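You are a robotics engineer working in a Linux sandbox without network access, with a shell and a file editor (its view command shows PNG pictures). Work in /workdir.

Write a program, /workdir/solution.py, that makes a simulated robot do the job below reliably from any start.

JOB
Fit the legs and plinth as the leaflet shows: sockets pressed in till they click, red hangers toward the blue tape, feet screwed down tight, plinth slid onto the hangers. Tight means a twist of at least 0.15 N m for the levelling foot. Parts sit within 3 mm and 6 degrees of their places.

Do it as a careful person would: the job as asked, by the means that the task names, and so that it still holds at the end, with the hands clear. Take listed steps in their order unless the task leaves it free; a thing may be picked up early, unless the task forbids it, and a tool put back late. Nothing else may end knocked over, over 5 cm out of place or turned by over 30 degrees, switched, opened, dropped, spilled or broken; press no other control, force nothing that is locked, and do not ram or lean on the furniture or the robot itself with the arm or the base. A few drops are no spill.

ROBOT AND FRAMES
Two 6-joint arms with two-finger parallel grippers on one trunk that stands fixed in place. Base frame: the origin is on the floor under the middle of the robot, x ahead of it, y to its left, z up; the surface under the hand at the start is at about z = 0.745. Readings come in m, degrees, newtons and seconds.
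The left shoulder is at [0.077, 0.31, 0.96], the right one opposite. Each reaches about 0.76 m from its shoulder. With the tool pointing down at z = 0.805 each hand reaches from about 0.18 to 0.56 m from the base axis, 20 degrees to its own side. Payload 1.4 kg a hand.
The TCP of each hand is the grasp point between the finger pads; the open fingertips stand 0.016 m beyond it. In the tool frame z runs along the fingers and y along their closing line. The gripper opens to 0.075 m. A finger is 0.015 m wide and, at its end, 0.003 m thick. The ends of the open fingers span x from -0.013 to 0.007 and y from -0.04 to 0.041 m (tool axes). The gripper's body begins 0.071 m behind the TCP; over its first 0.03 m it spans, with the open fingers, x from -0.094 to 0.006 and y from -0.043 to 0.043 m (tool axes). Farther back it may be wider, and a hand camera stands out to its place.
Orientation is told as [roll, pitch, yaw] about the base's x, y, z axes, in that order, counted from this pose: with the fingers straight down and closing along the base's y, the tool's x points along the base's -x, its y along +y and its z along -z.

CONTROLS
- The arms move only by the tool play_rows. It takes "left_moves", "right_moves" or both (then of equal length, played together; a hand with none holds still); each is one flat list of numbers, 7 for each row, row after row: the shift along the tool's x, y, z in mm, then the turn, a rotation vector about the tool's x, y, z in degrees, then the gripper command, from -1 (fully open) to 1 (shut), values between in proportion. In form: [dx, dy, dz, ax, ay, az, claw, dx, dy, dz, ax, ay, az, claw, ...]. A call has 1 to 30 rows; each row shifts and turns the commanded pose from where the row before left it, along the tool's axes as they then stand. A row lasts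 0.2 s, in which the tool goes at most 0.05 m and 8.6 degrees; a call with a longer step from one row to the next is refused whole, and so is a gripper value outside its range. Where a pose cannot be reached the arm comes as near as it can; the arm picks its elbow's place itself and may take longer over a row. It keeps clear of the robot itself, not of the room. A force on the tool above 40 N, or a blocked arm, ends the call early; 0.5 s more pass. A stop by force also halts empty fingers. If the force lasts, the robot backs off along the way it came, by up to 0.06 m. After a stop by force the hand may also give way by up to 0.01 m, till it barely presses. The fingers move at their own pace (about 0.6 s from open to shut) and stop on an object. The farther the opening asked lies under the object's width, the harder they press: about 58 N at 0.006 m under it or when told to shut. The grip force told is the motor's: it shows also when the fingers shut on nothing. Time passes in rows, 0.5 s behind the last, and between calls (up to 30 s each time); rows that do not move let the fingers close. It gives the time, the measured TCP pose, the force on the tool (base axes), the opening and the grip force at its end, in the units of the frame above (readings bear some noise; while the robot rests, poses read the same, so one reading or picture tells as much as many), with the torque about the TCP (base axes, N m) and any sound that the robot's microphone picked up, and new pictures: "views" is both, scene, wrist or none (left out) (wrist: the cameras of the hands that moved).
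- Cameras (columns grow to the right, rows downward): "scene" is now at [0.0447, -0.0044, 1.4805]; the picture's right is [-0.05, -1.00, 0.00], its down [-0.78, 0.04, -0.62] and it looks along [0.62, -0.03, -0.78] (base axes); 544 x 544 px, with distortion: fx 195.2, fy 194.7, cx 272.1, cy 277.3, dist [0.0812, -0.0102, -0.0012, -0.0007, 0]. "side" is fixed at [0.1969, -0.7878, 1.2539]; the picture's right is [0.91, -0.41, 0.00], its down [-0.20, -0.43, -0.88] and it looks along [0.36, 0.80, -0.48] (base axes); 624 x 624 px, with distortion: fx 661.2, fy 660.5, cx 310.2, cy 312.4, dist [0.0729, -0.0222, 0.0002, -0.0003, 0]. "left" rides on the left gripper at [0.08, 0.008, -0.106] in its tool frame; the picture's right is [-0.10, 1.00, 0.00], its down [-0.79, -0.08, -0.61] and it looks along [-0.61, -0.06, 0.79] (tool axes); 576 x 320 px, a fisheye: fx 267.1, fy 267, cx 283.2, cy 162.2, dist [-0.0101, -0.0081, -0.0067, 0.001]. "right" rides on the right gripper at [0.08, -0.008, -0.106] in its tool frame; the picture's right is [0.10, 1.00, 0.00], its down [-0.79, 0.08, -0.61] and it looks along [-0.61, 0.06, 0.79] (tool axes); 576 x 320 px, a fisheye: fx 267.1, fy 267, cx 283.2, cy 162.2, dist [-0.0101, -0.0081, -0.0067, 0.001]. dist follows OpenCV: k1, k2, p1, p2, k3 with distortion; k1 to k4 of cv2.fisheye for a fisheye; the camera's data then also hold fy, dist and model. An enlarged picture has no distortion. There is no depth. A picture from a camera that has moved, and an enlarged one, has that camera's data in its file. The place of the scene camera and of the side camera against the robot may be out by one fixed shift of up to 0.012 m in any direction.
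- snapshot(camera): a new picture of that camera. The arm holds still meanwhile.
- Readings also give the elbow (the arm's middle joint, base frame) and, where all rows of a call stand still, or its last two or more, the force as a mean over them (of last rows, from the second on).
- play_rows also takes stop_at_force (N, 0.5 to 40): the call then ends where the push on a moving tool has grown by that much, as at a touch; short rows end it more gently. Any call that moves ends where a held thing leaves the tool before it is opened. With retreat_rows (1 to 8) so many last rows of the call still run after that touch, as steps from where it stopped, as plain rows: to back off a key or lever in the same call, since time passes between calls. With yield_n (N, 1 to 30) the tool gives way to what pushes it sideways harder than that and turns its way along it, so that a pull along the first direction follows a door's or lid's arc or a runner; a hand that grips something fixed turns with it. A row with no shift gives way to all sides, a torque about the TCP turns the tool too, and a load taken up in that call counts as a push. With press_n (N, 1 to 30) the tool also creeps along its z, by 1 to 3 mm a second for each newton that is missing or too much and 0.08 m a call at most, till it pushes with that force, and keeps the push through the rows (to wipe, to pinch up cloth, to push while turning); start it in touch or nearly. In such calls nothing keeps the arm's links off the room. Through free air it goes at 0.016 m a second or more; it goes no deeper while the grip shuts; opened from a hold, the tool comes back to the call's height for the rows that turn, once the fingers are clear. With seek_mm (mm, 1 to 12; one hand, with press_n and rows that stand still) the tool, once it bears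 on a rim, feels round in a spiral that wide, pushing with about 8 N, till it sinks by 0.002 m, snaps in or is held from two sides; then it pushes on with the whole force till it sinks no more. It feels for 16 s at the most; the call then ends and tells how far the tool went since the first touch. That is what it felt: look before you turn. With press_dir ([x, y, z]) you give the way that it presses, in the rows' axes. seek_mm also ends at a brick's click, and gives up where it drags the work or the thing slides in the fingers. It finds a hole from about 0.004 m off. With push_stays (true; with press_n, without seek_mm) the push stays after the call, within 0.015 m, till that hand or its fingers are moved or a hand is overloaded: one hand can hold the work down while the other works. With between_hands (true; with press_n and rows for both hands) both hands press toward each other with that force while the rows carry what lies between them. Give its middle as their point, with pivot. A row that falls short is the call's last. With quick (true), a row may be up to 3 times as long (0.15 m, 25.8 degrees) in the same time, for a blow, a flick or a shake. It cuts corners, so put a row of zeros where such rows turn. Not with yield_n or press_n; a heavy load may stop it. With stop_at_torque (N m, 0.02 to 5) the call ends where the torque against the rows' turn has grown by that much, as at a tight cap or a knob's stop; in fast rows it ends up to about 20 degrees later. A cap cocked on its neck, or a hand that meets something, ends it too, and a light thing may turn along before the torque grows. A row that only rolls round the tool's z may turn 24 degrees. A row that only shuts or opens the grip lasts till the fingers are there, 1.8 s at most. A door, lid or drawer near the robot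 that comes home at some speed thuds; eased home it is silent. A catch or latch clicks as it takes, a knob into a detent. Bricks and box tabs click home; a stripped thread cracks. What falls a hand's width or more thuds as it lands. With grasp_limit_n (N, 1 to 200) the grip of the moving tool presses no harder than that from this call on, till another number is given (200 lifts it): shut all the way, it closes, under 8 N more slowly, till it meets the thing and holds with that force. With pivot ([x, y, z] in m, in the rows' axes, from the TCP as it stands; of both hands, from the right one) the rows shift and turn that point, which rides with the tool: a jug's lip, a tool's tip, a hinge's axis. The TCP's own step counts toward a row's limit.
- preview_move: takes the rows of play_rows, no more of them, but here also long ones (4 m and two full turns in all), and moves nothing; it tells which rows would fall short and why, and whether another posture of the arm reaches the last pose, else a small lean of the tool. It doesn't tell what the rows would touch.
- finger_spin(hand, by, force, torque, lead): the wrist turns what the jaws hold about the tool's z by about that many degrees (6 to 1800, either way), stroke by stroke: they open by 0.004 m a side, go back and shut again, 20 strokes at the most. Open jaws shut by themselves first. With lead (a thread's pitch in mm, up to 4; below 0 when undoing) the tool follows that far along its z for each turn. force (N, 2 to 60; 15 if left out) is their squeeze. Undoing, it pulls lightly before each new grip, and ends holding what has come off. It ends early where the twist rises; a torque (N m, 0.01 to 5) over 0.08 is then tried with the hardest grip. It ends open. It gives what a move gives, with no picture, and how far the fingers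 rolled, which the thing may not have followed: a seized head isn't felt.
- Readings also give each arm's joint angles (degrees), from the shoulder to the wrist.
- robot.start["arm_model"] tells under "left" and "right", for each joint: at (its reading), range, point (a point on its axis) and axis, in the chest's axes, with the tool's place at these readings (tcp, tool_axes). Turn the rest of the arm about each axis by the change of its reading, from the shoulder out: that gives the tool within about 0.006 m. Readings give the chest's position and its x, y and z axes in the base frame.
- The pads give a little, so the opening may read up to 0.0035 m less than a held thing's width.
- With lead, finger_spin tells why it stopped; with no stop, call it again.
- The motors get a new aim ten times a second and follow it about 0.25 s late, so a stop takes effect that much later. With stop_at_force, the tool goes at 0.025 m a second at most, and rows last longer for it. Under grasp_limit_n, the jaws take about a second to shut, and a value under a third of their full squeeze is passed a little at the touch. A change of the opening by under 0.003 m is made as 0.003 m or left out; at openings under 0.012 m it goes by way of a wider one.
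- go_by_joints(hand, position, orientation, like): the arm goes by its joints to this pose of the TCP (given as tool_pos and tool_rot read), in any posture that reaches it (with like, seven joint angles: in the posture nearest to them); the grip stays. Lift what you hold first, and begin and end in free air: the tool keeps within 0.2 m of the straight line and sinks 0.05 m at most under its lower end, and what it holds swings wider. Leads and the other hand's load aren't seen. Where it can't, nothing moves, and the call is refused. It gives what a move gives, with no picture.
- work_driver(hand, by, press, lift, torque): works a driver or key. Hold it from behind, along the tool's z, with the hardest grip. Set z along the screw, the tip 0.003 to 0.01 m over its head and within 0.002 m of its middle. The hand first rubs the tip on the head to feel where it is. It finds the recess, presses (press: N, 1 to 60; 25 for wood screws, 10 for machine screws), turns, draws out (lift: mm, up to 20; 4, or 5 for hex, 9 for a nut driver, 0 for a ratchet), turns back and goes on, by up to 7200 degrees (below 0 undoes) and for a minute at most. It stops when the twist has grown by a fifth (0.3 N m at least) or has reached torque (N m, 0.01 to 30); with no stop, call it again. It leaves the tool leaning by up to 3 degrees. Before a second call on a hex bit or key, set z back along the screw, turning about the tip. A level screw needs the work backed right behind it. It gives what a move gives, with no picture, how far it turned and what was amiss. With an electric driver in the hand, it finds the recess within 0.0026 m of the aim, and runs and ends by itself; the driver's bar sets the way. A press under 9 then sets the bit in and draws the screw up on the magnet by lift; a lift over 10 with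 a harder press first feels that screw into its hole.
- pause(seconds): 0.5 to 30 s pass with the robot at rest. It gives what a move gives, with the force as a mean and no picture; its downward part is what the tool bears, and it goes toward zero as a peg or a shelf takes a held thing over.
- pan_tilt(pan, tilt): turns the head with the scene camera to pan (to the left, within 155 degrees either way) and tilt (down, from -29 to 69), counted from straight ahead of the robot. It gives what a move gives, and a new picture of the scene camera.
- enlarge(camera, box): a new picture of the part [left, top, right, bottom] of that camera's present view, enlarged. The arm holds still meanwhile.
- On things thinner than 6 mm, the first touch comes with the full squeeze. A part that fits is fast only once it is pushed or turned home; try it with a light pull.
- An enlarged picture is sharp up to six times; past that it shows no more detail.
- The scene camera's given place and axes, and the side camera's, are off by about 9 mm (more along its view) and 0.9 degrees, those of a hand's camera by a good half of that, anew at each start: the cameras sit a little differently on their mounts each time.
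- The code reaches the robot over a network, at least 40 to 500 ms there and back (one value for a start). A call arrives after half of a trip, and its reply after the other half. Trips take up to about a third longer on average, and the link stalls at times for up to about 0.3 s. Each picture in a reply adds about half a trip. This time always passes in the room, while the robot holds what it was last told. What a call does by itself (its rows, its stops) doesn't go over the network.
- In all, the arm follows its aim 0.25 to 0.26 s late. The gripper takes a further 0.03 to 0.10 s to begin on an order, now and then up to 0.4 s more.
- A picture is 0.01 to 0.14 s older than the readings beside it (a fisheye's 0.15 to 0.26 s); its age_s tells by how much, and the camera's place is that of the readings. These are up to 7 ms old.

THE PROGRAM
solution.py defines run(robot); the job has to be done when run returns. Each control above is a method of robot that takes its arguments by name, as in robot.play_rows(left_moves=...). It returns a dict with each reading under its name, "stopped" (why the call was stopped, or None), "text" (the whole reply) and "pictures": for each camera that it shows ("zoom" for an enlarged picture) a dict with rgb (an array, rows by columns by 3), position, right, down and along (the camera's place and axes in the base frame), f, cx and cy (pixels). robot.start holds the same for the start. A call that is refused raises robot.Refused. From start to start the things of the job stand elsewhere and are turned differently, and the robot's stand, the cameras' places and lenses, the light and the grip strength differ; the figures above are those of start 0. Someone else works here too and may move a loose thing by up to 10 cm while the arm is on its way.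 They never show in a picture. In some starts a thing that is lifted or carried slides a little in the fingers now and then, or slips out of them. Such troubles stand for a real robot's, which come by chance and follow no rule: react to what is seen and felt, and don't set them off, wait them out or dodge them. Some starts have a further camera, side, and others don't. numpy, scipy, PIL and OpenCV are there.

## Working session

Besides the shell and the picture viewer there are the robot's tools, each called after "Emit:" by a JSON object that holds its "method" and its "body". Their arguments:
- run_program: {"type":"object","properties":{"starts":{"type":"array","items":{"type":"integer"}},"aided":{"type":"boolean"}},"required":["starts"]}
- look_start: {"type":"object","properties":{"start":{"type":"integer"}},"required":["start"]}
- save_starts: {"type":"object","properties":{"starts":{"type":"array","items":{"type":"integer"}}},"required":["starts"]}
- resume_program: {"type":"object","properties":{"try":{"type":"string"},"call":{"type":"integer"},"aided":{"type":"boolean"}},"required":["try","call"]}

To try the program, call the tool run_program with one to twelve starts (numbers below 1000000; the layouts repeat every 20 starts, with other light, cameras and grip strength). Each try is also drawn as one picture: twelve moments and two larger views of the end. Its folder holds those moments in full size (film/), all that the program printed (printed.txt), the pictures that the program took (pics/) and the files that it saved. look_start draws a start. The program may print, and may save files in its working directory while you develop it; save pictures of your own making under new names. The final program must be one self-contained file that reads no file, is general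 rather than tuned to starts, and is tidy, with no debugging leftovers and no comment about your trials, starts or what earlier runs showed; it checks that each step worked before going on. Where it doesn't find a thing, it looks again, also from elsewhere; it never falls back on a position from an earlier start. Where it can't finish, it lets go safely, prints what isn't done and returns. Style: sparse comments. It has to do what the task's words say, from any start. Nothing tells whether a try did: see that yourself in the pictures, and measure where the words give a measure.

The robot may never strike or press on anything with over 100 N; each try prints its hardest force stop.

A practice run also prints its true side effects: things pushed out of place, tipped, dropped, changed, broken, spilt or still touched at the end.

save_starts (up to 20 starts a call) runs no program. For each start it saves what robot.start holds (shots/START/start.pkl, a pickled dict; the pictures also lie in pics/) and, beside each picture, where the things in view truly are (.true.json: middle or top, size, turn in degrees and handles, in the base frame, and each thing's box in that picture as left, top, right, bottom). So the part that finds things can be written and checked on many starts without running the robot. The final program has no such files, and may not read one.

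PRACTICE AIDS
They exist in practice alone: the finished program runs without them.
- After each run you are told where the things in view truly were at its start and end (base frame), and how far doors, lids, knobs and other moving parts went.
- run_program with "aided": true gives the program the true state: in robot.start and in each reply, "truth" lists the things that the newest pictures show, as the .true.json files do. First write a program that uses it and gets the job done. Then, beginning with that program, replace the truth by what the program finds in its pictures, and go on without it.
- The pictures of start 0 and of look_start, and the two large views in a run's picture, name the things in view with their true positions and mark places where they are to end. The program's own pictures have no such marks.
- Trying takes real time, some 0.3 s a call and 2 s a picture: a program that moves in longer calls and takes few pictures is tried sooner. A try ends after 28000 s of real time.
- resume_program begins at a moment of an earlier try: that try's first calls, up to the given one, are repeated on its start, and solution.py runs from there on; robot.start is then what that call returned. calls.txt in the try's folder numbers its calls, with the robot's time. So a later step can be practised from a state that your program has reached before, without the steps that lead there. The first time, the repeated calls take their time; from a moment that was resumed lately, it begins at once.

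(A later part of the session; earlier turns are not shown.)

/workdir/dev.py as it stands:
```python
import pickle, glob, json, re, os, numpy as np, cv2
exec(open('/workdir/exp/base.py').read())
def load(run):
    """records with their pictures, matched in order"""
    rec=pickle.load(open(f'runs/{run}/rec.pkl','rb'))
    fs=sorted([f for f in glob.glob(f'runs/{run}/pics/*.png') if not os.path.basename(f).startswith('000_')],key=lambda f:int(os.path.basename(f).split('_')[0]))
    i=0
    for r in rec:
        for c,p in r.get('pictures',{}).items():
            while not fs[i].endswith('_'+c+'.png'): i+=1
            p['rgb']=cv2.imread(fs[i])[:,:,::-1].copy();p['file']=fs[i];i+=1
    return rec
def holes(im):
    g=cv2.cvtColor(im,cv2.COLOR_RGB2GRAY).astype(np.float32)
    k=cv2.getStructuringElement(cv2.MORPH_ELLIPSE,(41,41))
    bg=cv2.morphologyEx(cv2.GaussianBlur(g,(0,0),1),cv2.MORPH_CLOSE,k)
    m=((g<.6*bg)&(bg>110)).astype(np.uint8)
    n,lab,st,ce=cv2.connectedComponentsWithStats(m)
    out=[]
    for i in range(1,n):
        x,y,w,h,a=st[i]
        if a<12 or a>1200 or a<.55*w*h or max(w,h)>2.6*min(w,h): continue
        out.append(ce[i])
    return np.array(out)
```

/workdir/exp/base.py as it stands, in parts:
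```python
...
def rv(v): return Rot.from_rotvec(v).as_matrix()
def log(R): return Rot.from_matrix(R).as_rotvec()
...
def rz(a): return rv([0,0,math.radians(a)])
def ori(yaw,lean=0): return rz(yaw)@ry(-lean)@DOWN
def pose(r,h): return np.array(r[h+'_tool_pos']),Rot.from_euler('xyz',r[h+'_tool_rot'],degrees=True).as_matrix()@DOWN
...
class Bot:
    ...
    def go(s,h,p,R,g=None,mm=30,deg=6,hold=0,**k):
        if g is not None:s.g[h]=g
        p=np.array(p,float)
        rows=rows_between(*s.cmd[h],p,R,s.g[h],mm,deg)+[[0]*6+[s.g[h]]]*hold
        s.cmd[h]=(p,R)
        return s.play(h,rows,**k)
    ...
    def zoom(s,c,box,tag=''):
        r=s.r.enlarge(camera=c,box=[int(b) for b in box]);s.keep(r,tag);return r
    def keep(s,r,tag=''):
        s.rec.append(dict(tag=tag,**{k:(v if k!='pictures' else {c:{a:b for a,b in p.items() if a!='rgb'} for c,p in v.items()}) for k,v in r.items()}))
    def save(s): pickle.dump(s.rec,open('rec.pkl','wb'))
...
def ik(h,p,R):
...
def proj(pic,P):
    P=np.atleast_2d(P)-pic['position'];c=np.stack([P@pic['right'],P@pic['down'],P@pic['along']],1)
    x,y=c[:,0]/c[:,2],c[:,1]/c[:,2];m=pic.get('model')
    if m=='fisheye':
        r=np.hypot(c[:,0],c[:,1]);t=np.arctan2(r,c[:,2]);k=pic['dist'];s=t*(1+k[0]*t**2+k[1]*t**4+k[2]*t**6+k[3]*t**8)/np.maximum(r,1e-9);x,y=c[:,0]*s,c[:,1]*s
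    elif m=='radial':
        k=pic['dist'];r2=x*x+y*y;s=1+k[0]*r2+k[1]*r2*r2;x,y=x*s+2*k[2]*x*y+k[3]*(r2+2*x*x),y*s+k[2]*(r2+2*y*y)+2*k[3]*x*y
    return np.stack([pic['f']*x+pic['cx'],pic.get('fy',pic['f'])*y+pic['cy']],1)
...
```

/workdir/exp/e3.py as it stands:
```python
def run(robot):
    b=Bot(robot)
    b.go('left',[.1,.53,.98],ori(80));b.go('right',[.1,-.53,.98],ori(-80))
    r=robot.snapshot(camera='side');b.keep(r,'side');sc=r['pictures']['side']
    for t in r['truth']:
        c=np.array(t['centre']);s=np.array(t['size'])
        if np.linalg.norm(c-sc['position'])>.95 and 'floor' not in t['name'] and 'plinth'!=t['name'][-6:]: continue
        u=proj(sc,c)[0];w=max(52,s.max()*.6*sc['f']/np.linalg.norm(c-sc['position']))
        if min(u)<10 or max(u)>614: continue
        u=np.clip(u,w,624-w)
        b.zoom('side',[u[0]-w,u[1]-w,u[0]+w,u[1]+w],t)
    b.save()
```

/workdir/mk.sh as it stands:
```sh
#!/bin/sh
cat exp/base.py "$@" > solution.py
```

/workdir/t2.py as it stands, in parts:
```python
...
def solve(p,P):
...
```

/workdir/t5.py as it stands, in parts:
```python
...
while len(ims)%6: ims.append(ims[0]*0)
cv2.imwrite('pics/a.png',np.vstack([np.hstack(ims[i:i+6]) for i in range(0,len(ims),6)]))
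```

```bash
cd /workdir
cat > t6.py <<'E'
from dev import *
# top-down views of all layouts
def top(run,res=.0012):
    rec=load(run);c=np.array([t for t in rec[0]['truth'] if 'floor' in t['name']][0]['centre'])
    X,Y=np.meshgrid(np.arange(c[0]+.34,c[0]-.3,-res),np.arange(c[1]+.6,c[1]-.58,-res),indexing='ij')
    P=np.stack([X.ravel(),Y.ravel(),np.full(X.size,.754)],1);out=np.zeros(X.shape+(3,),np.uint8)
    for r in rec:
        p=list(r['pictures'].values())[0];u=proj(p,P).astype(np.float32).reshape(X.shape+(2,))
        ok=(u.min(2)>1)&(u.max(2)<542);out[ok]=cv2.remap(p['rgb'],u[...,0],u[...,1],cv2.INTER_LINEAR)[ok]
    return out[:,:,::-1].copy()
ims=[]
for i in range(20,40):
    im=top(('006' if i<32 else '007')+f'_start{i}');cv2.putText(im,str(i-20),(5,30),0,1,(0,255,255),2);ims.append(im[:530,:980])
for n,g in enumerate([(1,5,11,16,7,14),(3,4,15,12,8,19)]):
    cv2.imwrite(f'pics/top{n}.png',np.vstack([np.hstack([ims[g[i]],ims[g[i+1]]]) for i in range(0,6,2)]))
E
python3 t6.py
```

```text
(no output)
```

View /workdir/pics/top0.png

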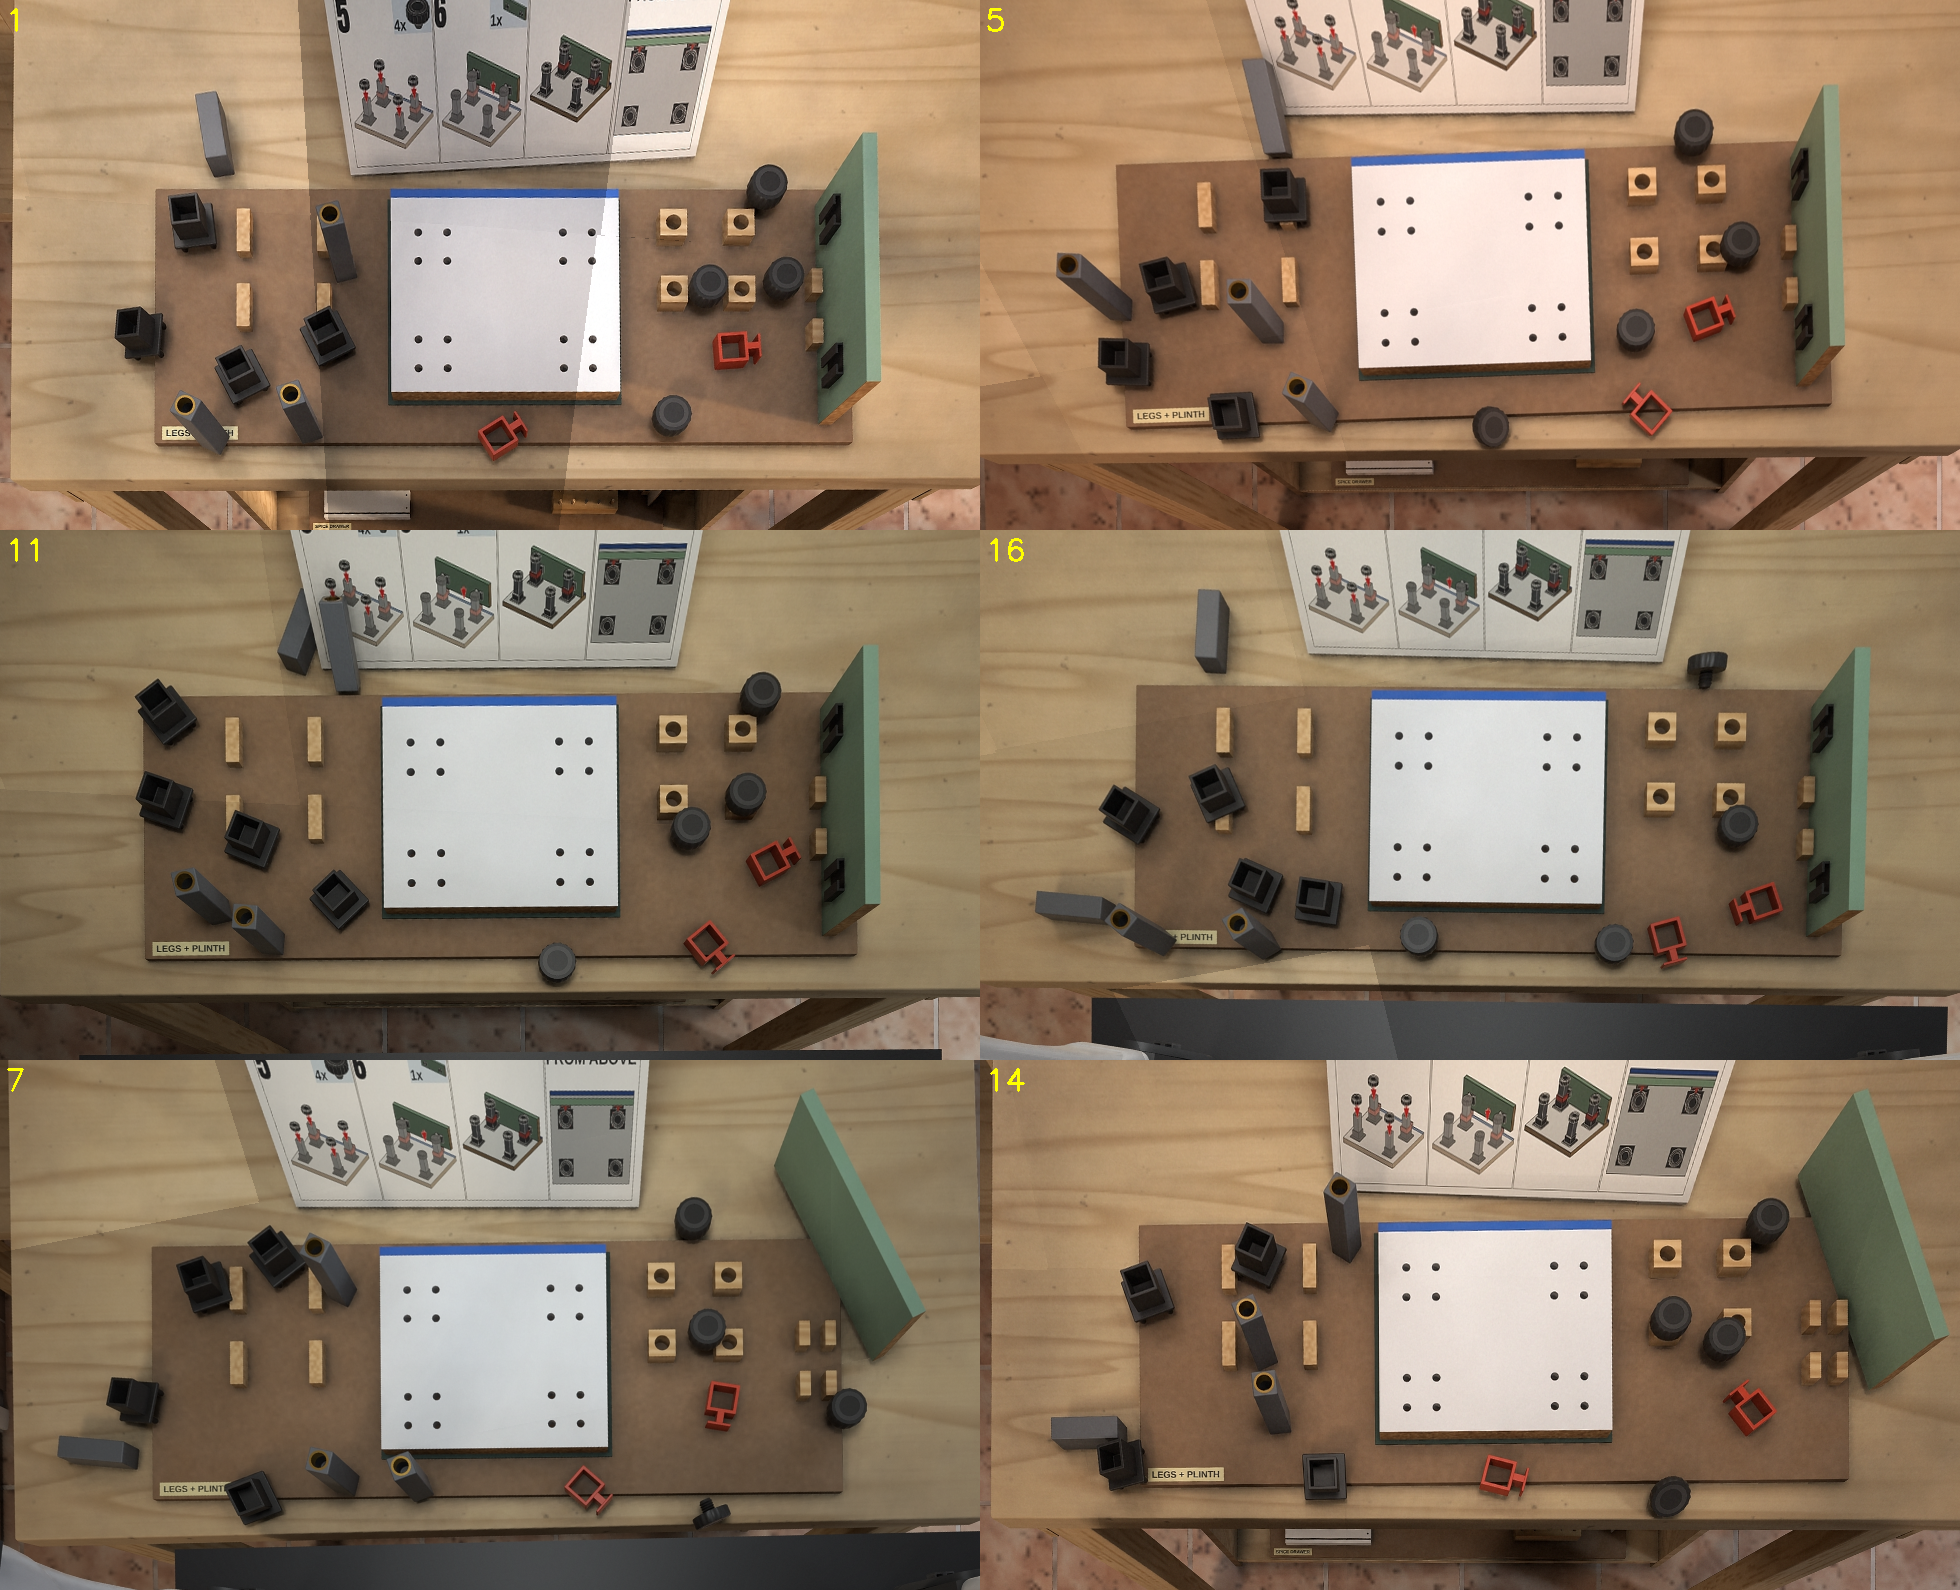

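```bash
cd /workdir; cat > exp/e5.py <<'E'
def run(robot):
    b=Bot(robot);h='right'
    b.go('left',[.1,.53,.98],ori(80))
    sc=robot.start['pictures']['side']
    u=proj(sc,[.517,-.01,.774])[0]
    b.go(h,[.1,-.53,.98],ori(-80))
    b.zoom('side',[u[0]-120,u[1]-120,u[0]+120,u[1]+120],'sb')
    b.go(h,[.3,-.3,.98],ori(0))
    R0=np.stack([-sc['right'],sc['along'],sc['down']],1);R0=rv(log(R0))
    p=np.array([.365,-.33,.93])
    for a in(0,-90,90):
        R=R0@rz(a);print(ik(h,p,R))
        r=b.go(h,p,R,hold=3,g=-1);b.keep(r,'mv')
        u=proj(sc,p+R@[-.02,0,-.1])[0];w=175;u=np.clip(u,w,624-w)
        b.zoom('side',[u[0]-w,u[1]-w,u[0]+w,u[1]+w],'hand')
        u=proj(sc,p+R@[-.01,0,-.025])[0];w=75;u=np.clip(u,w,624-w)
        b.zoom('side',[u[0]-w,u[1]-w,u[0]+w,u[1]+w],'fing')
    b.go(h,[.3,-.3,.98],ori(0));b.go(h,[.44,-.04,.9],ori(20,15));b.go(h,[.47,-.02,.83],ori(20,15))
    for g in(-1,-.4,.2,.6,-1):
        r=b.go(h,*b.cmd[h],g=g,hold=6);b.keep(r,'mv');print(g,r['right_width'],r['right_grip_force'])
        b.zoom(h,[160,70,410,300],'fw')
    b.go(h,[.3,-.2,.98],ori(0))
    b.save()
E
./mk.sh exp/e5.py
```

```text
(no output)
```

Emit:
{"method": "run_program", "body": {"starts": [0], "aided": true}}

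```text
start 0: the program ran to its end; ended at 51 s after 28 calls; force stops 0; side effects: none; picture: runs/008_start0/film.png
truly, at the start (base frame, m): upturned unit floor middle [0.517, -0.01, 0.765], turned -94.0 degrees; square leg post middle [0.562, 0.248, 0.793], turned -9.0 degrees; square leg post middle [0.431, 0.195, 0.793], turned 44.0 degrees; square leg post middle [0.526, 0.348, 0.793], turned 71.0 degrees; square leg post middle [0.356, 0.234, 0.793], turned -1.0 degrees; plinth hanger middle [0.383, -0.244, 0.762], turned -170.0 degrees; plinth hanger middle [0.453, -0.301, 0.762], turned -27.0 degrees; short plinth middle [0.497, -0.404, 0.798], turned 179.0 degrees; knock in leg socket middle [0.352, 0.385, 0.768], turned 53.0 degrees; knock in leg socket middle [0.645, 0.336, 0.772], turned -64.0 degrees; knock in leg socket middle [0.428, 0.286, 0.772], turned -30.0 degrees; knock in leg socket middle [0.642, 0.256, 0.772], turned -154.0 degrees; levelling foot middle [0.599, -0.224, 0.769], turned -91.0 degrees; levelling foot middle [0.357, -0.317, 0.768], turned 0.0 degrees; levelling foot middle [0.519, -0.223, 0.769], turned -91.0 degrees; levelling foot middle [0.518, -0.303, 0.769], turned -91.0 degrees
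truly, at the end (base frame, m): upturned unit floor middle [0.461, -0.004, 0.765], turned -94.0 degrees; square leg post middle [0.562, 0.248, 0.793], turned -9.0 degrees; square leg post middle [0.431, 0.195, 0.793], turned 44.0 degrees; square leg post middle [0.526, 0.348, 0.793], turned 71.0 degrees; square leg post middle [0.356, 0.234, 0.793], turned -1.0 degrees; plinth hanger middle [0.383, -0.244, 0.762], turned -170.0 degrees; plinth hanger middle [0.453, -0.301, 0.762], turned -27.0 degrees; short plinth middle [0.497, -0.404, 0.798], turned 179.0 degrees; knock in leg socket middle [0.352, 0.385, 0.768], turned 53.0 degrees; knock in leg socket middle [0.645, 0.336, 0.772], turned -64.0 degrees; knock in leg socket middle [0.428, 0.286, 0.772], turned -30.0 degrees; knock in leg socket middle [0.642, 0.256, 0.772], turned -154.0 degrees; levelling foot middle [0.599, -0.224, 0.769], turned -91.0 degrees; levelling foot middle [0.357, -0.317, 0.768], turned 0.0 degrees; levelling foot middle [0.519, -0.223, 0.769], turned -91.0 degrees; levelling foot middle [0.518, -0.303, 0.769], turned -91.0 degrees
[  3.6421  28.9739  84.5794  80.6212 -24.848   31.0056]
[ 12.3546  27.4301  92.0848  78.3336 -22.4393 -49.8516]
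[  1.2088  15.4199  98.6607  78.9843 -25.421  118.3934]
-1 0.075 0.1
-0.4 0.053 0.0
0.2 0.03 0.1
0.6 0.015 0.1
-1 0.0747 0.1
```

```bash
cd /workdir; cat > t7.py <<'E'
from dev import *
rec=load('008_start0')
for r in rec:
    if 'truth' in r: print(r['tag'],r.get('clock'),[t['centre'] for t in r['truth'] if 'floor' in t['name']])
def grid(p,c,R,ax,ext,s=3):
    # orthographic-like resample on the tool plane through the TCP
    a=np.arange(ext[0],ext[1],1/s);z=np.arange(ext[2],ext[3],1/s);A,Z=np.meshgrid(a,z)
    P=c+(A.ravel()[:,None]*R[:,ax]+Z.ravel()[:,None]*R[:,2])/1000
    u=proj(p,P).astype(np.float32).reshape(A.shape+(2,))
    im=cv2.remap((255*(p['rgb']/255.)**.55).astype(np.uint8)[:,:,::-1].copy(),u[...,0],u[...,1],cv2.INTER_CUBIC)
    for v in range(ext[0],ext[1],20):
        x=int((v-ext[0])*s);im[:,x]=im[:,x]//2+np.uint8([0,100,100]);cv2.putText(im,str(v),(x+2,12),0,.35,(0,255,255))
    for v in range(ext[2],ext[3],20):
        y=int((v-ext[2])*s);im[y]=im[y]//2+np.uint8([0,100,100]);cv2.putText(im,str(v),(2,y-2),0,.35,(0,255,255))
    return im
H=[(pose(rec[i-1],'right'),r['pictures']['zoom']) for i,r in enumerate(rec) if r['tag']=='hand']
cv2.imwrite('pics/a.png',np.hstack([grid(H[0][1],*H[0][0],0,(-120,140,-240,40),2.5),grid(H[1][1],*H[1][0],1,(-100,100,-240,40),2.5),grid(H[2][1],*H[2][0],1,(-100,100,-240,40),2.5)]))
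cv2.imwrite('pics/b.png',np.hstack([(255*(r['pictures']['zoom']['rgb']/255.)**.6).astype(np.uint8)[:,:,::-1] for r in rec if r['tag']=='fw'][:3]))
E
python3 t7.py
```

```text
sb None [[0.517, -0.01, 0.765]]
mv 13.3 [[0.517, -0.01, 0.765]]
hand None [[0.517, -0.01, 0.765]]
fing None [[0.517, -0.01, 0.765]]
mv 18.1 [[0.517, -0.01, 0.765]]
hand None [[0.517, -0.01, 0.765]]
fing None [[0.517, -0.01, 0.765]]
mv 26.5 [[0.517, -0.01, 0.765]]
hand None [[0.517, -0.01, 0.765]]
fing None [[0.517, -0.01, 0.765]]
mv 38.0 [[0.461, -0.004, 0.765]]
fw None [[0.461, -0.004, 0.765]]
mv 40.5 [[0.461, -0.004, 0.765]]
fw None [[0.461, -0.004, 0.765]]
mv 42.9 [[0.461, -0.004, 0.765]]
fw None [[0.461, -0.004, 0.765]]
mv 45.5 [[0.461, -0.004, 0.765]]
fw None [[0.461, -0.004, 0.765]]
mv 48.2 [[0.461, -0.004, 0.765]]
fw None [[0.461, -0.004, 0.765]]
```

View /workdir/pics/a.png

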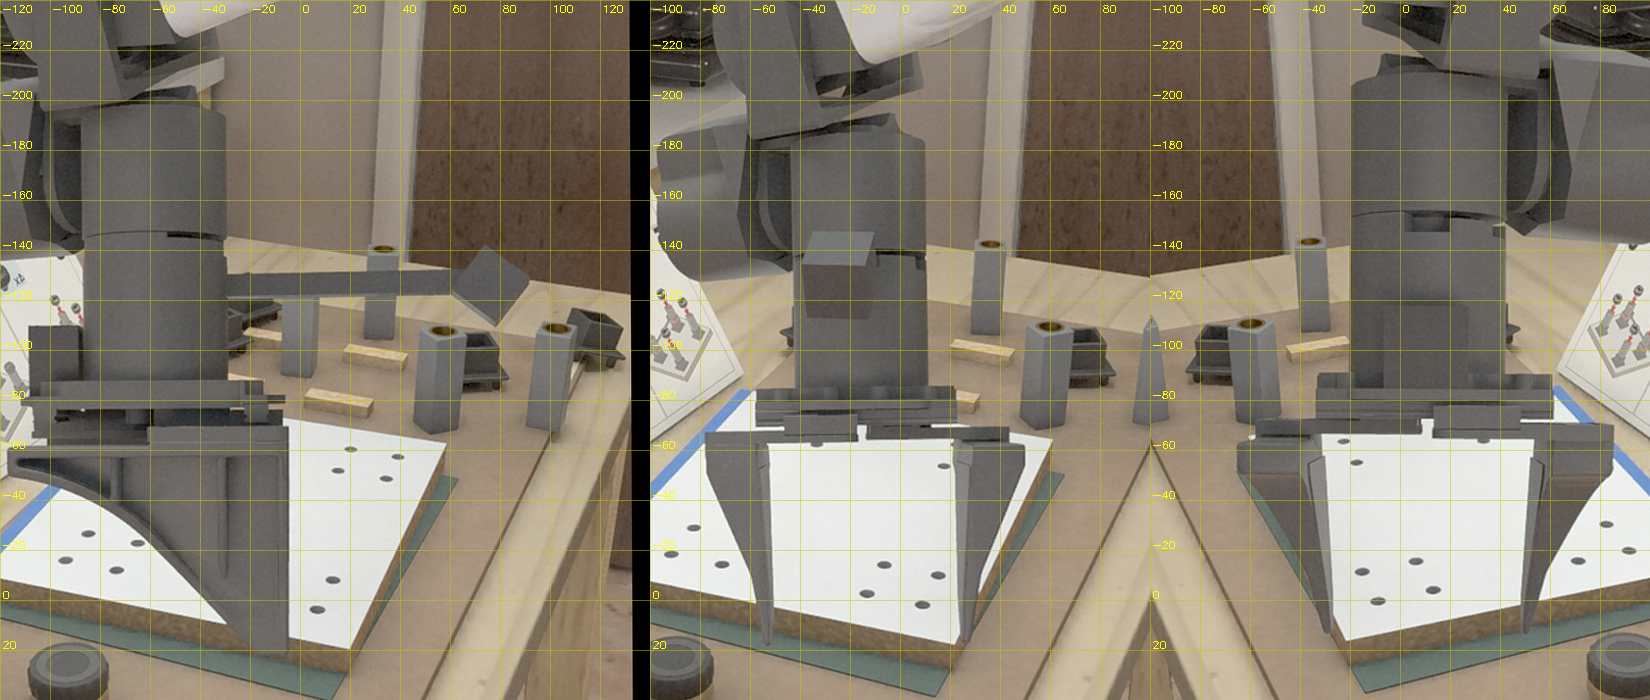

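View /workdir/pics/b.png

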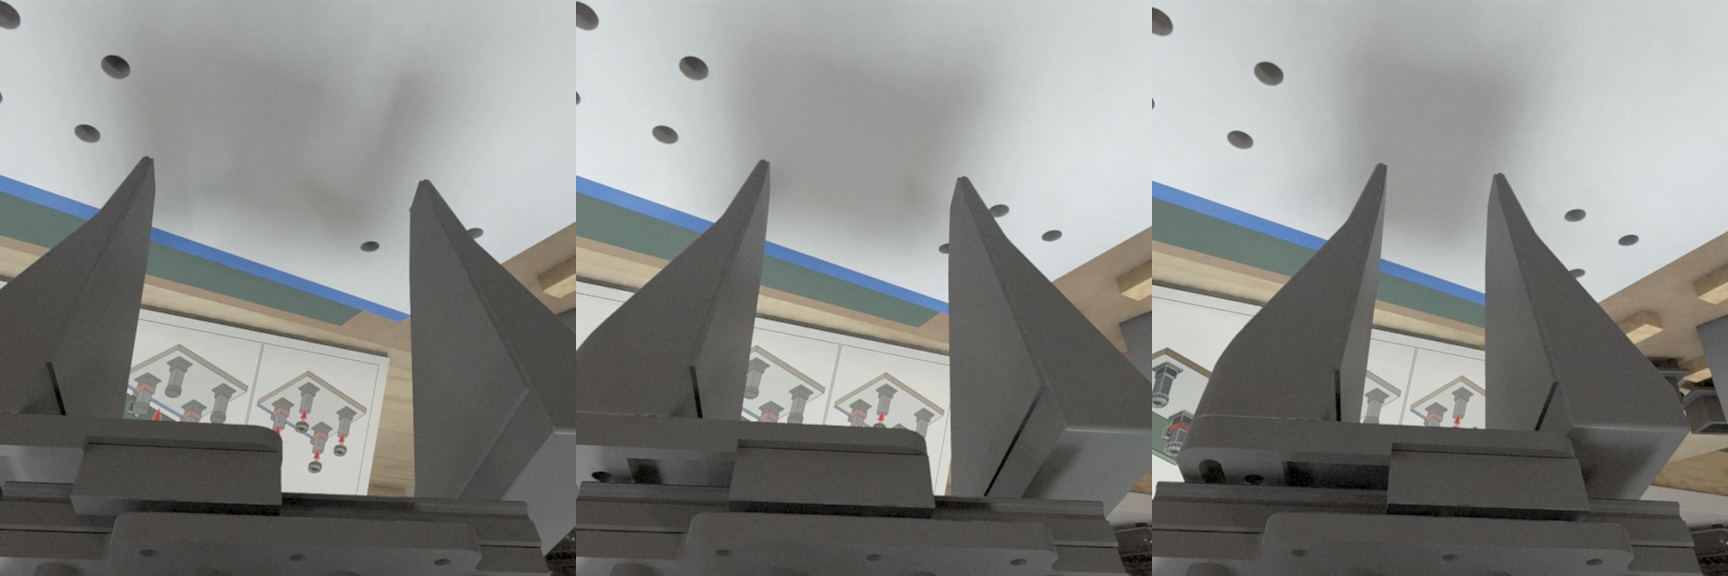

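```bash
cd /workdir
cat > src/a_geom.py <<'E'
"""Fits sockets, posts, hangers, feet and the plinth to an upturned unit floor."""
import itertools
import math

import cv2
import numpy as np
from scipy.optimize import least_squares
from scipy.spatial.transform import Rotation

MM = 0.001
UP = np.array([0.0, 0.0, 1.0])
TABLE_Z, TRAY_Z, BOARD_Z = 0.745, 0.754, 0.774


class Trouble(Exception):
    """A step did not work."""


# ---------------------------------------------------------------- poses

def unit(v):
    v = np.asarray(v, float)
    return v / np.maximum(np.linalg.norm(v, axis=-1, keepdims=True), 1e-12)


def size(v):
    return float(np.linalg.norm(v))


def turn(vector):
    return cv2.Rodrigues(np.asarray(vector, float))[0]


def turn_of(R):
    return Rotation.from_matrix(R[:3, :3]).as_rotvec()


def pose(R=None, p=(0, 0, 0)):
    T = np.eye(4)
    if R is not None:
        T[:3, :3] = R[:3, :3]
    T[:3, 3] = p
    return T


def shift(x=0.0, y=0.0, z=0.0):
    return pose(None, (x, y, z))


def rot(axis, degrees):
    c, s = math.cos(math.radians(degrees)), math.sin(math.radians(degrees))
    i, j = {"x": (1, 2), "y": (2, 0), "z": (0, 1)}[axis]
    T = np.eye(4)
    T[i, i], T[i, j], T[j, i], T[j, j] = c, -s, s, c
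    return T


def inv(T):
    return pose(T[:3, :3].T, -T[:3, :3].T @ T[:3, 3])


def apply(T, P):
    return np.asarray(P, float) @ T[:3, :3].T + T[:3, 3]


def moved(T, v):
    return pose(T, T[:3, 3] + v)


def raised(T, dz):
    return moved(T, UP * dz)


def nudged(T, x):
    """T shifted by x[:3] and turned about its own origin by x[3:], in the outer axes."""
    return pose(turn(x[3:]) @ T[:3, :3], T[:3, 3] + x[:3])


def offset(A, B):
    """The nudge that takes A to B."""
    return np.r_[B[:3, 3] - A[:3, 3], turn_of(B[:3, :3] @ A[:3, :3].T)]


def angle(a, b):
    return math.degrees(math.acos(np.clip(unit(a) @ unit(b), -1, 1)))


def yaw_of(T):
    return math.degrees(math.atan2(T[1, 0] - T[0, 1], T[0, 0] + T[1, 1]))


def wrap(degrees, period=360):
    return (degrees + period / 2) % period - period / 2


def level(T):
    return pose(rot("z", yaw_of(T)), T[:3, 3])


E
cat > src/b_shapes.py <<'E'
# ---------------------------------------------------------------- shapes (given in mm)

def rect(x0, x1, y0, y1):
    return np.array([[x0, y0], [x1, y0], [x1, y1], [x0, y1]], float)


def square(side):
    return rect(-side / 2, side / 2, -side / 2, side / 2)


def circle(radius, x=0.0, y=0.0, n=32):
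    a = np.arange(n) * 2 * math.pi / n
    return np.c_[x + radius * np.cos(a), y + radius * np.sin(a)]


class Shape:
    """Edge samples to look for in pictures, and convex solids that hide them."""

    def __init__(self, step):
        self.step, self.rows, self.solids, self.boxes = step, [], [], []

    def edge(self, a, b, n1, n2, bevel=0.0, smooth=False):
        a, b = np.array(a, float), np.array(b, float)
        n = max(1, round(size(b - a) / self.step))
        for t in (np.arange(n) + 0.5) / n:
            self.rows.append(np.r_[(a + t * (b - a)) * MM, unit(b - a), n1, n2, bevel * MM, smooth])

    def outline(self, poly, z, up=None, bevel=0.0):
        """The rim of a prism's end face, or with no `up` a line drawn on a top face."""
        for a, b in zip(poly, np.roll(poly, -1, 0)):
            side = unit([b[1] - a[1], a[0] - b[0], 0])
            self.edge([*a, z], [*b, z], UP * (up or 1), side if up else UP, bevel)

    def prism(self, poly, z0, z1, bevel=0.0, ends=(True, True)):
        """Counter-clockwise for an outer wall, clockwise for a hole."""
        for wanted, z, up in zip(ends, (z0, z1), (-1, 1)):
            if wanted:
                self.outline(poly, z, up, bevel)
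        for a, b, c in zip(np.roll(poly, 1, 0), poly, np.roll(poly, -1, 0)):
            n1, n2 = unit([b[1] - a[1], a[0] - b[0], 0]), unit([c[1] - b[1], b[0] - c[0], 0])
            smooth, convex = n1 @ n2 > 0.7, np.cross(n1, n2)[2] > 0
            self.edge([*b, z0 + bevel], [*b, z1 - bevel], n1, n2, bevel * (convex and not smooth), smooth)

    def solid(self, poly, z0, z1):
        side = unit((np.roll(poly, -1, 0) - poly) @ [[0, -1], [1, 0]])
        planes = np.c_[side, np.zeros(len(poly)), (side * poly).sum(1) * MM]
        self.solids.append(np.r_[planes, [[0, 0, 1, z1 * MM], [0, 0, -1, -z0 * MM]]])
        self.boxes.append(np.r_[np.c_[poly, np.full(len(poly), z0)], np.c_[poly, np.full(len(poly), z1)]] * MM)

    def block(self, poly, z0, z1, bevel=0.0, ends=(True, True)):
        self.prism(poly, z0, z1, bevel, ends)
        self.solid(poly[::max(1, len(poly) // 16)], z0, z1)

    def walls(self, outer, inner, z0, z1):
        o, i = outer / 2, inner / 2
        for r in ((-o, o, i, o), (-o, o, -o, -i), (i, o, -o, o), (-o, -i, -o, o)):
            self.solid(rect(*r), z0, z1)

    def done(self):
        rows = np.array(self.rows)
        self.points, self.tangents, self.n1, self.n2 = (rows[:, i:i + 3] for i in (0, 3, 6, 9))
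        self.bevel, self.smooth = rows[:, 12:13], rows[:, 13] > 0
        if self.boxes:
            self.corners = np.concatenate(self.boxes)
            self.middle = (self.corners.min(0) + self.corners.max(0)) / 2
        return self


def socket_shape(flange=4.0, top=26.0, outer=35.0, inner=27.5, peg=4.0, bevel=0.8):
    s = Shape(2.5)
    s.block(square(50), 0, flange, bevel)
    s.prism(square(outer), flange, top, bevel, (False, True))
    s.outline(square(outer), flange)
    s.prism(square(inner)[::-1], flange, top, bevel, (False, True))
    s.walls(outer, inner, flange, top)
    for x, y in square(34):
        s.block(circle(peg, x, y, 12), -9, 0, 0, (False, False))
    return s.done()


def post_shape(ring=11.0, bore=8.5, bevel=1.0):
    s = Shape(2.5)
    s.block(square(26), 0, 78, bevel)
    s.outline(circle(ring, n=24), 78)
    s.outline(circle(bore, n=24), 78)
    return s.done()


def hanger_shape(outer=35.0, inner=27.5, neck=4.0, back=30.0, front=32.5, wing=14.0, high=16.0, bevel=0.6):
    s, o = Shape(2.5), outer / 2
    half = [(o, -o), (o, o), (neck, o), (neck, back), (wing, back), (wing, front)]
    s.prism(np.array(half + [(-x, y) for x, y in half[::-1]]), 0, high, bevel)
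    s.prism(square(inner)[::-1], 0, high, bevel)
    s.walls(outer, inner, 0, high)
    s.solid(rect(-neck, neck, o - 2, back + 2), 0, high)
    s.solid(rect(-wing, wing, back, front), 0, high)
    return s.done()


def foot_shape(radius=21.7, under=15.0, top=29.0, ring=16.5, pad=11.5, stem=7.5, bevel=0.8):
    s = Shape(2.5)
    s.block(circle(radius, n=48), under, top, bevel)
    s.outline(circle(ring), top)
    s.outline(circle(pad, n=24), top)
    s.block(circle(stem, n=16), 0, under, 0, (True, False))
    return s.done()


SEATS = np.array([[85, 51.3], [-85, 51.3], [85, -75.2], [-85, -75.2]])
HOLES = np.array([seat + corner for seat in SEATS for corner in square(34)])


def board_shape(holes=HOLES, hole=4.3, tape=109.2, bevel=0.3):
    s = Shape(6)
    s.outline(rect(-134, 134, -120, 120), 0, 1, bevel)
    s.solid(rect(-134, 134, -120, 120), -18, 0)
    s.edge([-134, tape, 0], [134, tape, 0], UP, UP)
    for x, y in holes:
        s.outline(circle(hole / math.cos(math.pi / 12), x, y, 12), 0)
    return s.done()


E
cat > src/c_vision.py <<'E'
# ---------------------------------------------------------------- fitting shapes to pictures

def camera_pose(pic):
    R = Rotation.from_matrix(np.c_[pic["right"], pic["down"], pic["along"]]).as_matrix()
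    return pose(R, pic["position"])


def pixels(pic, C):
    """Where points given in the camera's axes lie in one of its plain, distorted pictures."""
    k = pic["dist"]
    if pic["model"] == "fisheye":
        r = np.maximum(np.hypot(C[:, 0], C[:, 1]), 1e-9)
        t = np.minimum(np.arctan2(r, C[:, 2]), 1.3)
        xy = C[:, :2] * (t * (1 + k[0] * t**2 + k[1] * t**4 + k[2] * t**6 + k[3] * t**8) / r)[:, None]
    else:
        xy = C[:, :2] / C[:, 2:]
        r2 = np.minimum((xy**2).sum(1, keepdims=True), 4)
        xy = xy * (1 + k[0] * r2 + k[1] * r2**2)
    return xy * [pic["f"], pic["fy"]] + [pic["cx"], pic["cy"]]


def sample(image, u):
    flat = u.reshape(len(u), -1, 2).astype(np.float32)
    out = cv2.remap(image, flat[..., 0], flat[..., 1], cv2.INTER_LINEAR, borderMode=cv2.BORDER_REPLICATE)
    return out.reshape(u.shape[:-1] + image.shape[2:])


class View:
    """An enlarged (pinhole) picture and its camera's pose."""

    def __init__(self, pic, T):
        self.T, self.f, self.centre = T, pic["f"], np.array([pic["cx"], pic["cy"]])
        self.rgb = np.asarray(pic["rgb"], np.float32)
        self.tone = np.log(cv2.GaussianBlur(self.rgb, (0, 0), 0.9) + 30)
        self.limit = np.array(self.rgb.shape[1::-1]) - 1
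        self.edges = {}

    def project(self, P):
        C = apply(inv(self.T), P)
        return C[..., :2] / np.maximum(C[..., 2:], 1e-3) * self.f + self.centre

    def rays(self, u):
        xy = (np.asarray(u, float) - self.centre) / self.f
        return np.concatenate([xy, np.ones_like(xy[..., :1])], -1) @ self.T[:3, :3].T

    def on_plane(self, u, z):
        d = self.rays(u)
        return self.T[:3, 3] + d * (z - self.T[2, 3]) / d[..., 2:]

    def inside(self, u, margin=3):
        return ((u > margin) & (u < self.limit - margin)).all(-1)

    def edge_maps(self, blur):
        """Edge strength from 0 to 1 in eight directions."""
        if blur not in self.edges:
            gx, gy = (cv2.Sobel(self.tone, -1, i, 1 - i, scale=0.125) for i in (1, 0))
            xx, xy, yy = (cv2.GaussianBlur((a * b).mean(2), (0, 0), 0.8) for a, b in ((gx, gx), (gx, gy), (gy, gy)))
            maps = []
            for a in np.arange(8) * math.pi / 8:
                c, s = math.cos(2 * a), math.sin(2 * a)
                along = np.maximum((xx - yy) * c + 2 * xy * s - 0.6 * (xx + yy), 0) / 0.4
                maps.append(cv2.GaussianBlur(along / (xx + yy + 0.02**2), (0, 0), blur))
            self.edges[blur] = np.array(maps)
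        return self.edges[blur]


def hidden(P, eye, solids, grow):
    """Which of the points P lie behind one of the convex solids."""
    out = np.zeros(len(P), bool)
    for planes in solids:
        start = P @ planes[:, :3].T - planes[:, 3] - grow
        rate = (eye - P) @ planes[:, :3].T
        t = -start / np.where(np.abs(rate) < 1e-12, 1e-12, rate)
        enter = np.where(rate < 0, t, 0).max(1)
        out |= np.maximum(enter, 0) < np.where(rate >= 0, t, 1).min(1)
    return out


def seen_edges(shape, T, view, blockers=()):
    """The visible edge samples: points (shape's axes), pixels and picture normals."""
    eye = apply(inv(T), view.T[:3, 3])
    sight = unit(eye - shape.points)
    f1, f2 = (shape.n1 * sight).sum(1) > 0, (shape.n2 * sight).sum(1) > 0
    keep = np.where(shape.smooth, f1 ^ f2, f1 | f2)
    corner = (shape.n1 + shape.n2)[keep]
    out = unit(np.cross(shape.tangents[keep], sight[keep]))
    out *= np.sign((out * corner).sum(1, keepdims=True))
    out = np.where((f1 & f2)[keep, None], unit(corner), out)
    P, D = shape.points[keep] + shape.bevel[keep] * (out - corner), shape.tangents[keep]
    W = apply(T, P)
    u = view.project(W)
    keep = view.inside(u) & ~hidden(P, eye, shape.solids, -0.55 * MM)
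    for solids, B, grow in blockers:
        back = inv(B)
        keep &= ~hidden(apply(back, W), apply(back, view.T[:3, 3]), solids, grow)
    d = unit(view.project(apply(T, P[keep] + D[keep] * 1e-4)) - u[keep])
    return P[keep], u[keep], d[:, ::-1] * [1, -1]


def find_edges(view, u, normal, reach):
    """Offsets along the normals to the likeliest edges, and how clear these are."""
    s = np.arange(-reach - 1.5, reach + 1.6, 0.5)
    along = normal[:, None, None, ::-1] * [1, -1] * np.array([-1.5, 0, 1.5])[:, None]
    profile = sample(view.tone, u[:, None, None] + normal[:, None, None] * s[:, None, None] + along).mean(2)
    g = np.sqrt(((profile[:, 2:] - profile[:, :-2])**2).mean(2))
    low, mid, high = g[:, :-2], g[:, 1:-1], g[:, 2:]
    s = s[2:-2]
    clear = mid**2 / (mid**2 + 0.015**2) * ((mid >= low) & (mid > high))
    best = (clear * mid**0.3 * np.exp(-(s / reach)**2)).argmax(1)
    low, mid, high, clear = (a[np.arange(len(u)), best] for a in (low, mid, high, clear))
    return s[best] + 0.25 * np.clip((high - low) / np.maximum(2 * mid - low - high, 1e-9), -1, 1), clear


def slide(shape, T, view, blockers, reach, blur=1.5):
    """Best shift of the shape across the picture within reach (pixels): score and pose."""
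    P, u, normal = seen_edges(shape, T, view, blockers)
    if len(P) < 12:
        return 0.0, T
    pick = slice(None, None, max(1, len(P) // 150))
    maps, step = view.edge_maps(blur), max(1, int(blur))
    way = np.round(np.arctan2(normal[pick, 1], normal[pick, 0]) / math.pi * 8).astype(int) % 8
    s = np.arange(-int(reach / step), int(reach / step) + 1) * step
    x, y = (np.clip(np.round(u[pick, i, None] + s).astype(int), 0, view.limit[i]) for i in (0, 1))
    score = maps[way[:, None, None], y[:, :, None], x[:, None, :]].mean(0)
    score *= 1 - 0.15 * (s[:, None]**2 + s**2) / reach**2
    j, i = np.unravel_index(score.argmax(), score.shape)
    depth = apply(inv(view.T) @ T, P.mean(0))[2]
    return float(score[j, i]), moved(T, view.T[:3, :2] @ [s[i], s[j]] * depth / view.f)


class Fit:
    """A fitted pose, the share of its visible edges that the pictures bear out, and their number."""

    def __init__(self, T, support=0.0, count=0, weight=None):
        self.T, self.support, self.count, self.weight = T, support, count, weight

    def good(self, support=0.55, count=25):
        return self.support >= support and self.count >= count


def spread(mm, degrees):
    """Prior weights of a pose from its scatter along and about the three axes."""
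    return np.diag(1 / np.r_[np.broadcast_to(mm, 3) * MM, np.radians(np.broadcast_to(degrees, 3))]**2)


def fit(shape, T, views, prior, blockers=(), anchor=None, reaches=(6, 4, 3, 2, 2)):
    """Draws the shape's edges onto those in the views; the prior ties it to the anchor pose."""
    anchor = T if anchor is None else anchor
    result = Fit(T)
    for reach in reaches:
        marks = []
        for view in views:
            P, u, normal = seen_edges(shape, T, view, blockers)
            if len(P):
                gap, clear = find_edges(view, u, normal, reach)
                marks.append((view, P, u + normal * gap[:, None], normal, clear))
        if not marks:
            return Fit(T)
        for _ in range(3):
            H, b, hits = prior.copy(), prior @ offset(T, anchor), []
            for view, P, goal, normal, clear in marks:
                W = apply(T, P)
                C = apply(inv(view.T), W)
                miss = ((goal - view.project(W)) * normal).sum(1)
                g = np.c_[normal, -(normal * C[:, :2]).sum(1) / C[:, 2]] * view.f / C[:, 2:] @ view.T[:3, :3].T
                J = np.c_[g, np.cross(W - T[:3, 3], g)]
                w = clear / (1 + (miss / (0.35 * reach))**2)**2
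                H += J.T @ (J * w[:, None])
                b += J.T @ (miss * w)
                hits.append(np.minimum(1, 1.5 * clear) * (np.abs(miss) < 1 + 0.25 * MM * view.f / C[:, 2]))
            T = nudged(T, np.linalg.solve(H, b))
        hits = np.concatenate(hits)
        result = Fit(T, float(hits.mean()), len(hits), H)
    return result


E
cat > dv.py <<'E'
import pickle, glob, json, os, sys, time
for _f in sorted(glob.glob('/workdir/src/*.py')): exec(compile(open(_f).read(),_f,'exec'))
np.set_printoptions(precision=4,suppress=True,linewidth=200)
def load(run):
    rec=pickle.load(open(f'/workdir/runs/{run}/rec.pkl','rb'))
    fs=sorted([f for f in glob.glob(f'/workdir/runs/{run}/pics/*.png') if not os.path.basename(f).startswith('000_')],key=lambda f:int(os.path.basename(f).split('_')[0]))
    i=0
    for r in rec:
        for c,p in r.get('pictures',{}).items():
            while not fs[i].endswith('_'+c+'.png'): i+=1
            p['rgb']=cv2.imread(fs[i])[:,:,::-1].copy();p['file']=fs[i];i+=1
    return rec
def loadpic(f):
    p=json.load(open(f[:-4]+'.json'));p={k:(np.array(v) if isinstance(v,list) else v) for k,v in p.items()};p['rgb']=cv2.imread(f)[:,:,::-1].copy();return p
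def draw(view,items,scale=1,gamma=.6,blockers=()):
    im=(255*(view.rgb/255.)**gamma).astype(np.uint8)[:,:,::-1].copy()
    im=cv2.resize(im,None,fx=scale,fy=scale,interpolation=cv2.INTER_CUBIC)
    for sh,T in items:
        P,u,n=seen_edges(sh,T,view,blockers)
        for q in (u+.5)*scale-.5: cv2.circle(im,(int(round(q[0]*8)),int(round(q[1]*8))),8,(0,255,0),-1,cv2.LINE_AA,3)
    return im
def sheet(ims,f,cols=3,w=None):
    if w: ims=[cv2.resize(i,(w,int(i.shape[0]*w/i.shape[1])),interpolation=cv2.INTER_AREA) for i in ims]
    H=max(i.shape[0] for i in ims);W=max(i.shape[1] for i in ims)
    ims=[np.pad(i,((0,H-i.shape[0]),(0,W-i.shape[1]),(0,0))) for i in ims]
    while len(ims)%cols: ims.append(ims[0]*0)
    cv2.imwrite(f,np.vstack([np.hstack(ims[i:i+cols]) for i in range(0,len(ims),cols)]))
def fit_dims(maker,dims,obs,prior,rounds=(6,4,3,3,2,2,2),fixed={}):
    """obs: list of [view,T,blockers]; refines dims (dict) and poses"""
    names=list(dims);x=np.array([dims[n] for n in names],float);x0=x.copy();anch=[o[1] for o in obs]
    for reach in rounds:
        sh=maker(**dict(zip(names,x)),**fixed);alt=[maker(**dict(zip(names,x+d*.02)),**fixed) for d in np.eye(len(x))]
        n=len(x)+6*len(obs);H=np.zeros((n,n));b=np.zeros(n);H[:len(x),:len(x)]=np.eye(len(x))*.3;b[:len(x)]=(x0-x)*.3;sup=[]
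        for k,(v,T,bl) in enumerate(obs):
            P,u,nr=seen_edges(sh,T,v,bl);gap,cl=find_edges(v,u,nr,reach);W=apply(T,P);C=apply(inv(v.T),W)
            g=np.c_[nr,-(nr*C[:,:2]).sum(1)/C[:,2]]*v.f/C[:,2:]@v.T[:3,:3].T
            J=np.zeros((len(P),n));i=len(x)+6*k;J[:,i:i+6]=np.c_[g,np.cross(W-T[:3,3],g)]
            for j,a in enumerate(alt):
                P2,u2,n2=seen_edges(a,T,v,bl);D=np.linalg.norm(P[:,None]-P2[None],axis=2);m=D.argmin(1)
                J[:,j]=((u2[m]-u)*nr).sum(1)/.02*(D.min(1)<6e-5)
            w=cl/(1+(gap/(.35*reach))**2)**2;H+=J.T@(J*w[:,None]);b+=J.T@(gap*w)
            H[i:i+6,i:i+6]+=prior;b[i:i+6]+=prior@offset(T,anch[k]);sup.append((cl*(abs(gap)<1.5)).mean())
        d=np.linalg.solve(H,b);x+=d[:len(x)]
        for k,o in enumerate(obs): o[1]=nudged(o[1],d[len(x)+6*k:len(x)+6*k+6])
    print({n:round(float(a),2) for n,a in zip(names,x)},'sd',np.sqrt(np.diag(np.linalg.inv(H)))[:len(x)],'support',np.round(sup,2))
    return dict(zip(names,x))
E
cat > t8.py <<'E'
from dv import *
so=[];po=[]
for run in('005_start1','005_start7'):
    rec=load(run);p=rec[1]['pictures']['zoom'];t=rec[1]['tag'];v=View(p,camera_pose(p))
    B=pose(rot('z',t['yaw']),np.array(t['centre'])+[0,0,.009]);bs=board_shape()
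    sc,T=max((slide(bs,B@rot('z',a),v,(),60,3) for a in(-1,0,1)),key=lambda a:a[0]);f=fit(bs,T,[v],spread(20,2),reaches=(10,8,6,4,3,2,2));print(f.support,offset(B,f.T))
    C=B@inv(f.T)@v.T
    for r in rec[2:]:
        t=r['tag'];v=View(r['pictures']['zoom'],C)
        if t['tilt']>3: continue
        if 'socket' in t['name']: sh,dz,L=socket_shape(),-.008,so
        elif 'post' in t['name']: sh,dz,L=post_shape(),-.039,po
        else: continue
        T=pose(rot('z',t['yaw']),np.array(t['centre'])+[0,0,dz]);sc,T1=slide(sh,T,v,(),25,2)
        f=fit(sh,T1,[v],spread(1,1),reaches=(8,6,4,3));L.append([v,f.T,()])
ds=fit_dims(socket_shape,dict(flange=4,top=26,outer=35,inner=27.5,peg=4,bevel=.8),so,spread(2,1))
dp=fit_dims(post_shape,dict(ring=11,bore=8.5,bevel=1),po,spread(2,1))
sheet([draw(v,[(socket_shape(**ds),T)])[100:520,100:520] for v,T,_ in so]+[draw(v,[(post_shape(**dp),T)])[60:480,100:520] for v,T,_ in po],'pics/a.png',4)
E
python3 t8.py
```

```text
0.9757667779922485 [ 0.0048  0.      0.0049 -0.0026 -0.0053  0.0027]
0.9670308232307434 [ 0.0072  0.0073  0.0057  0.0017 -0.001   0.01  ]
{'flange': 3.86, 'top': 25.78, 'outer': 34.37, 'inner': 26.34, 'peg': 3.96, 'bevel': 1.48} sd [0.0962 0.1069 0.0662 0.1192 0.063  0.1454] support [0.76 0.73 0.8  0.72]
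{'ring': 10.79, 'bore': 8.25, 'bevel': 1.7} sd [0.0476 0.0439 0.076 ] support [0.83 0.88 0.9  0.81]
```

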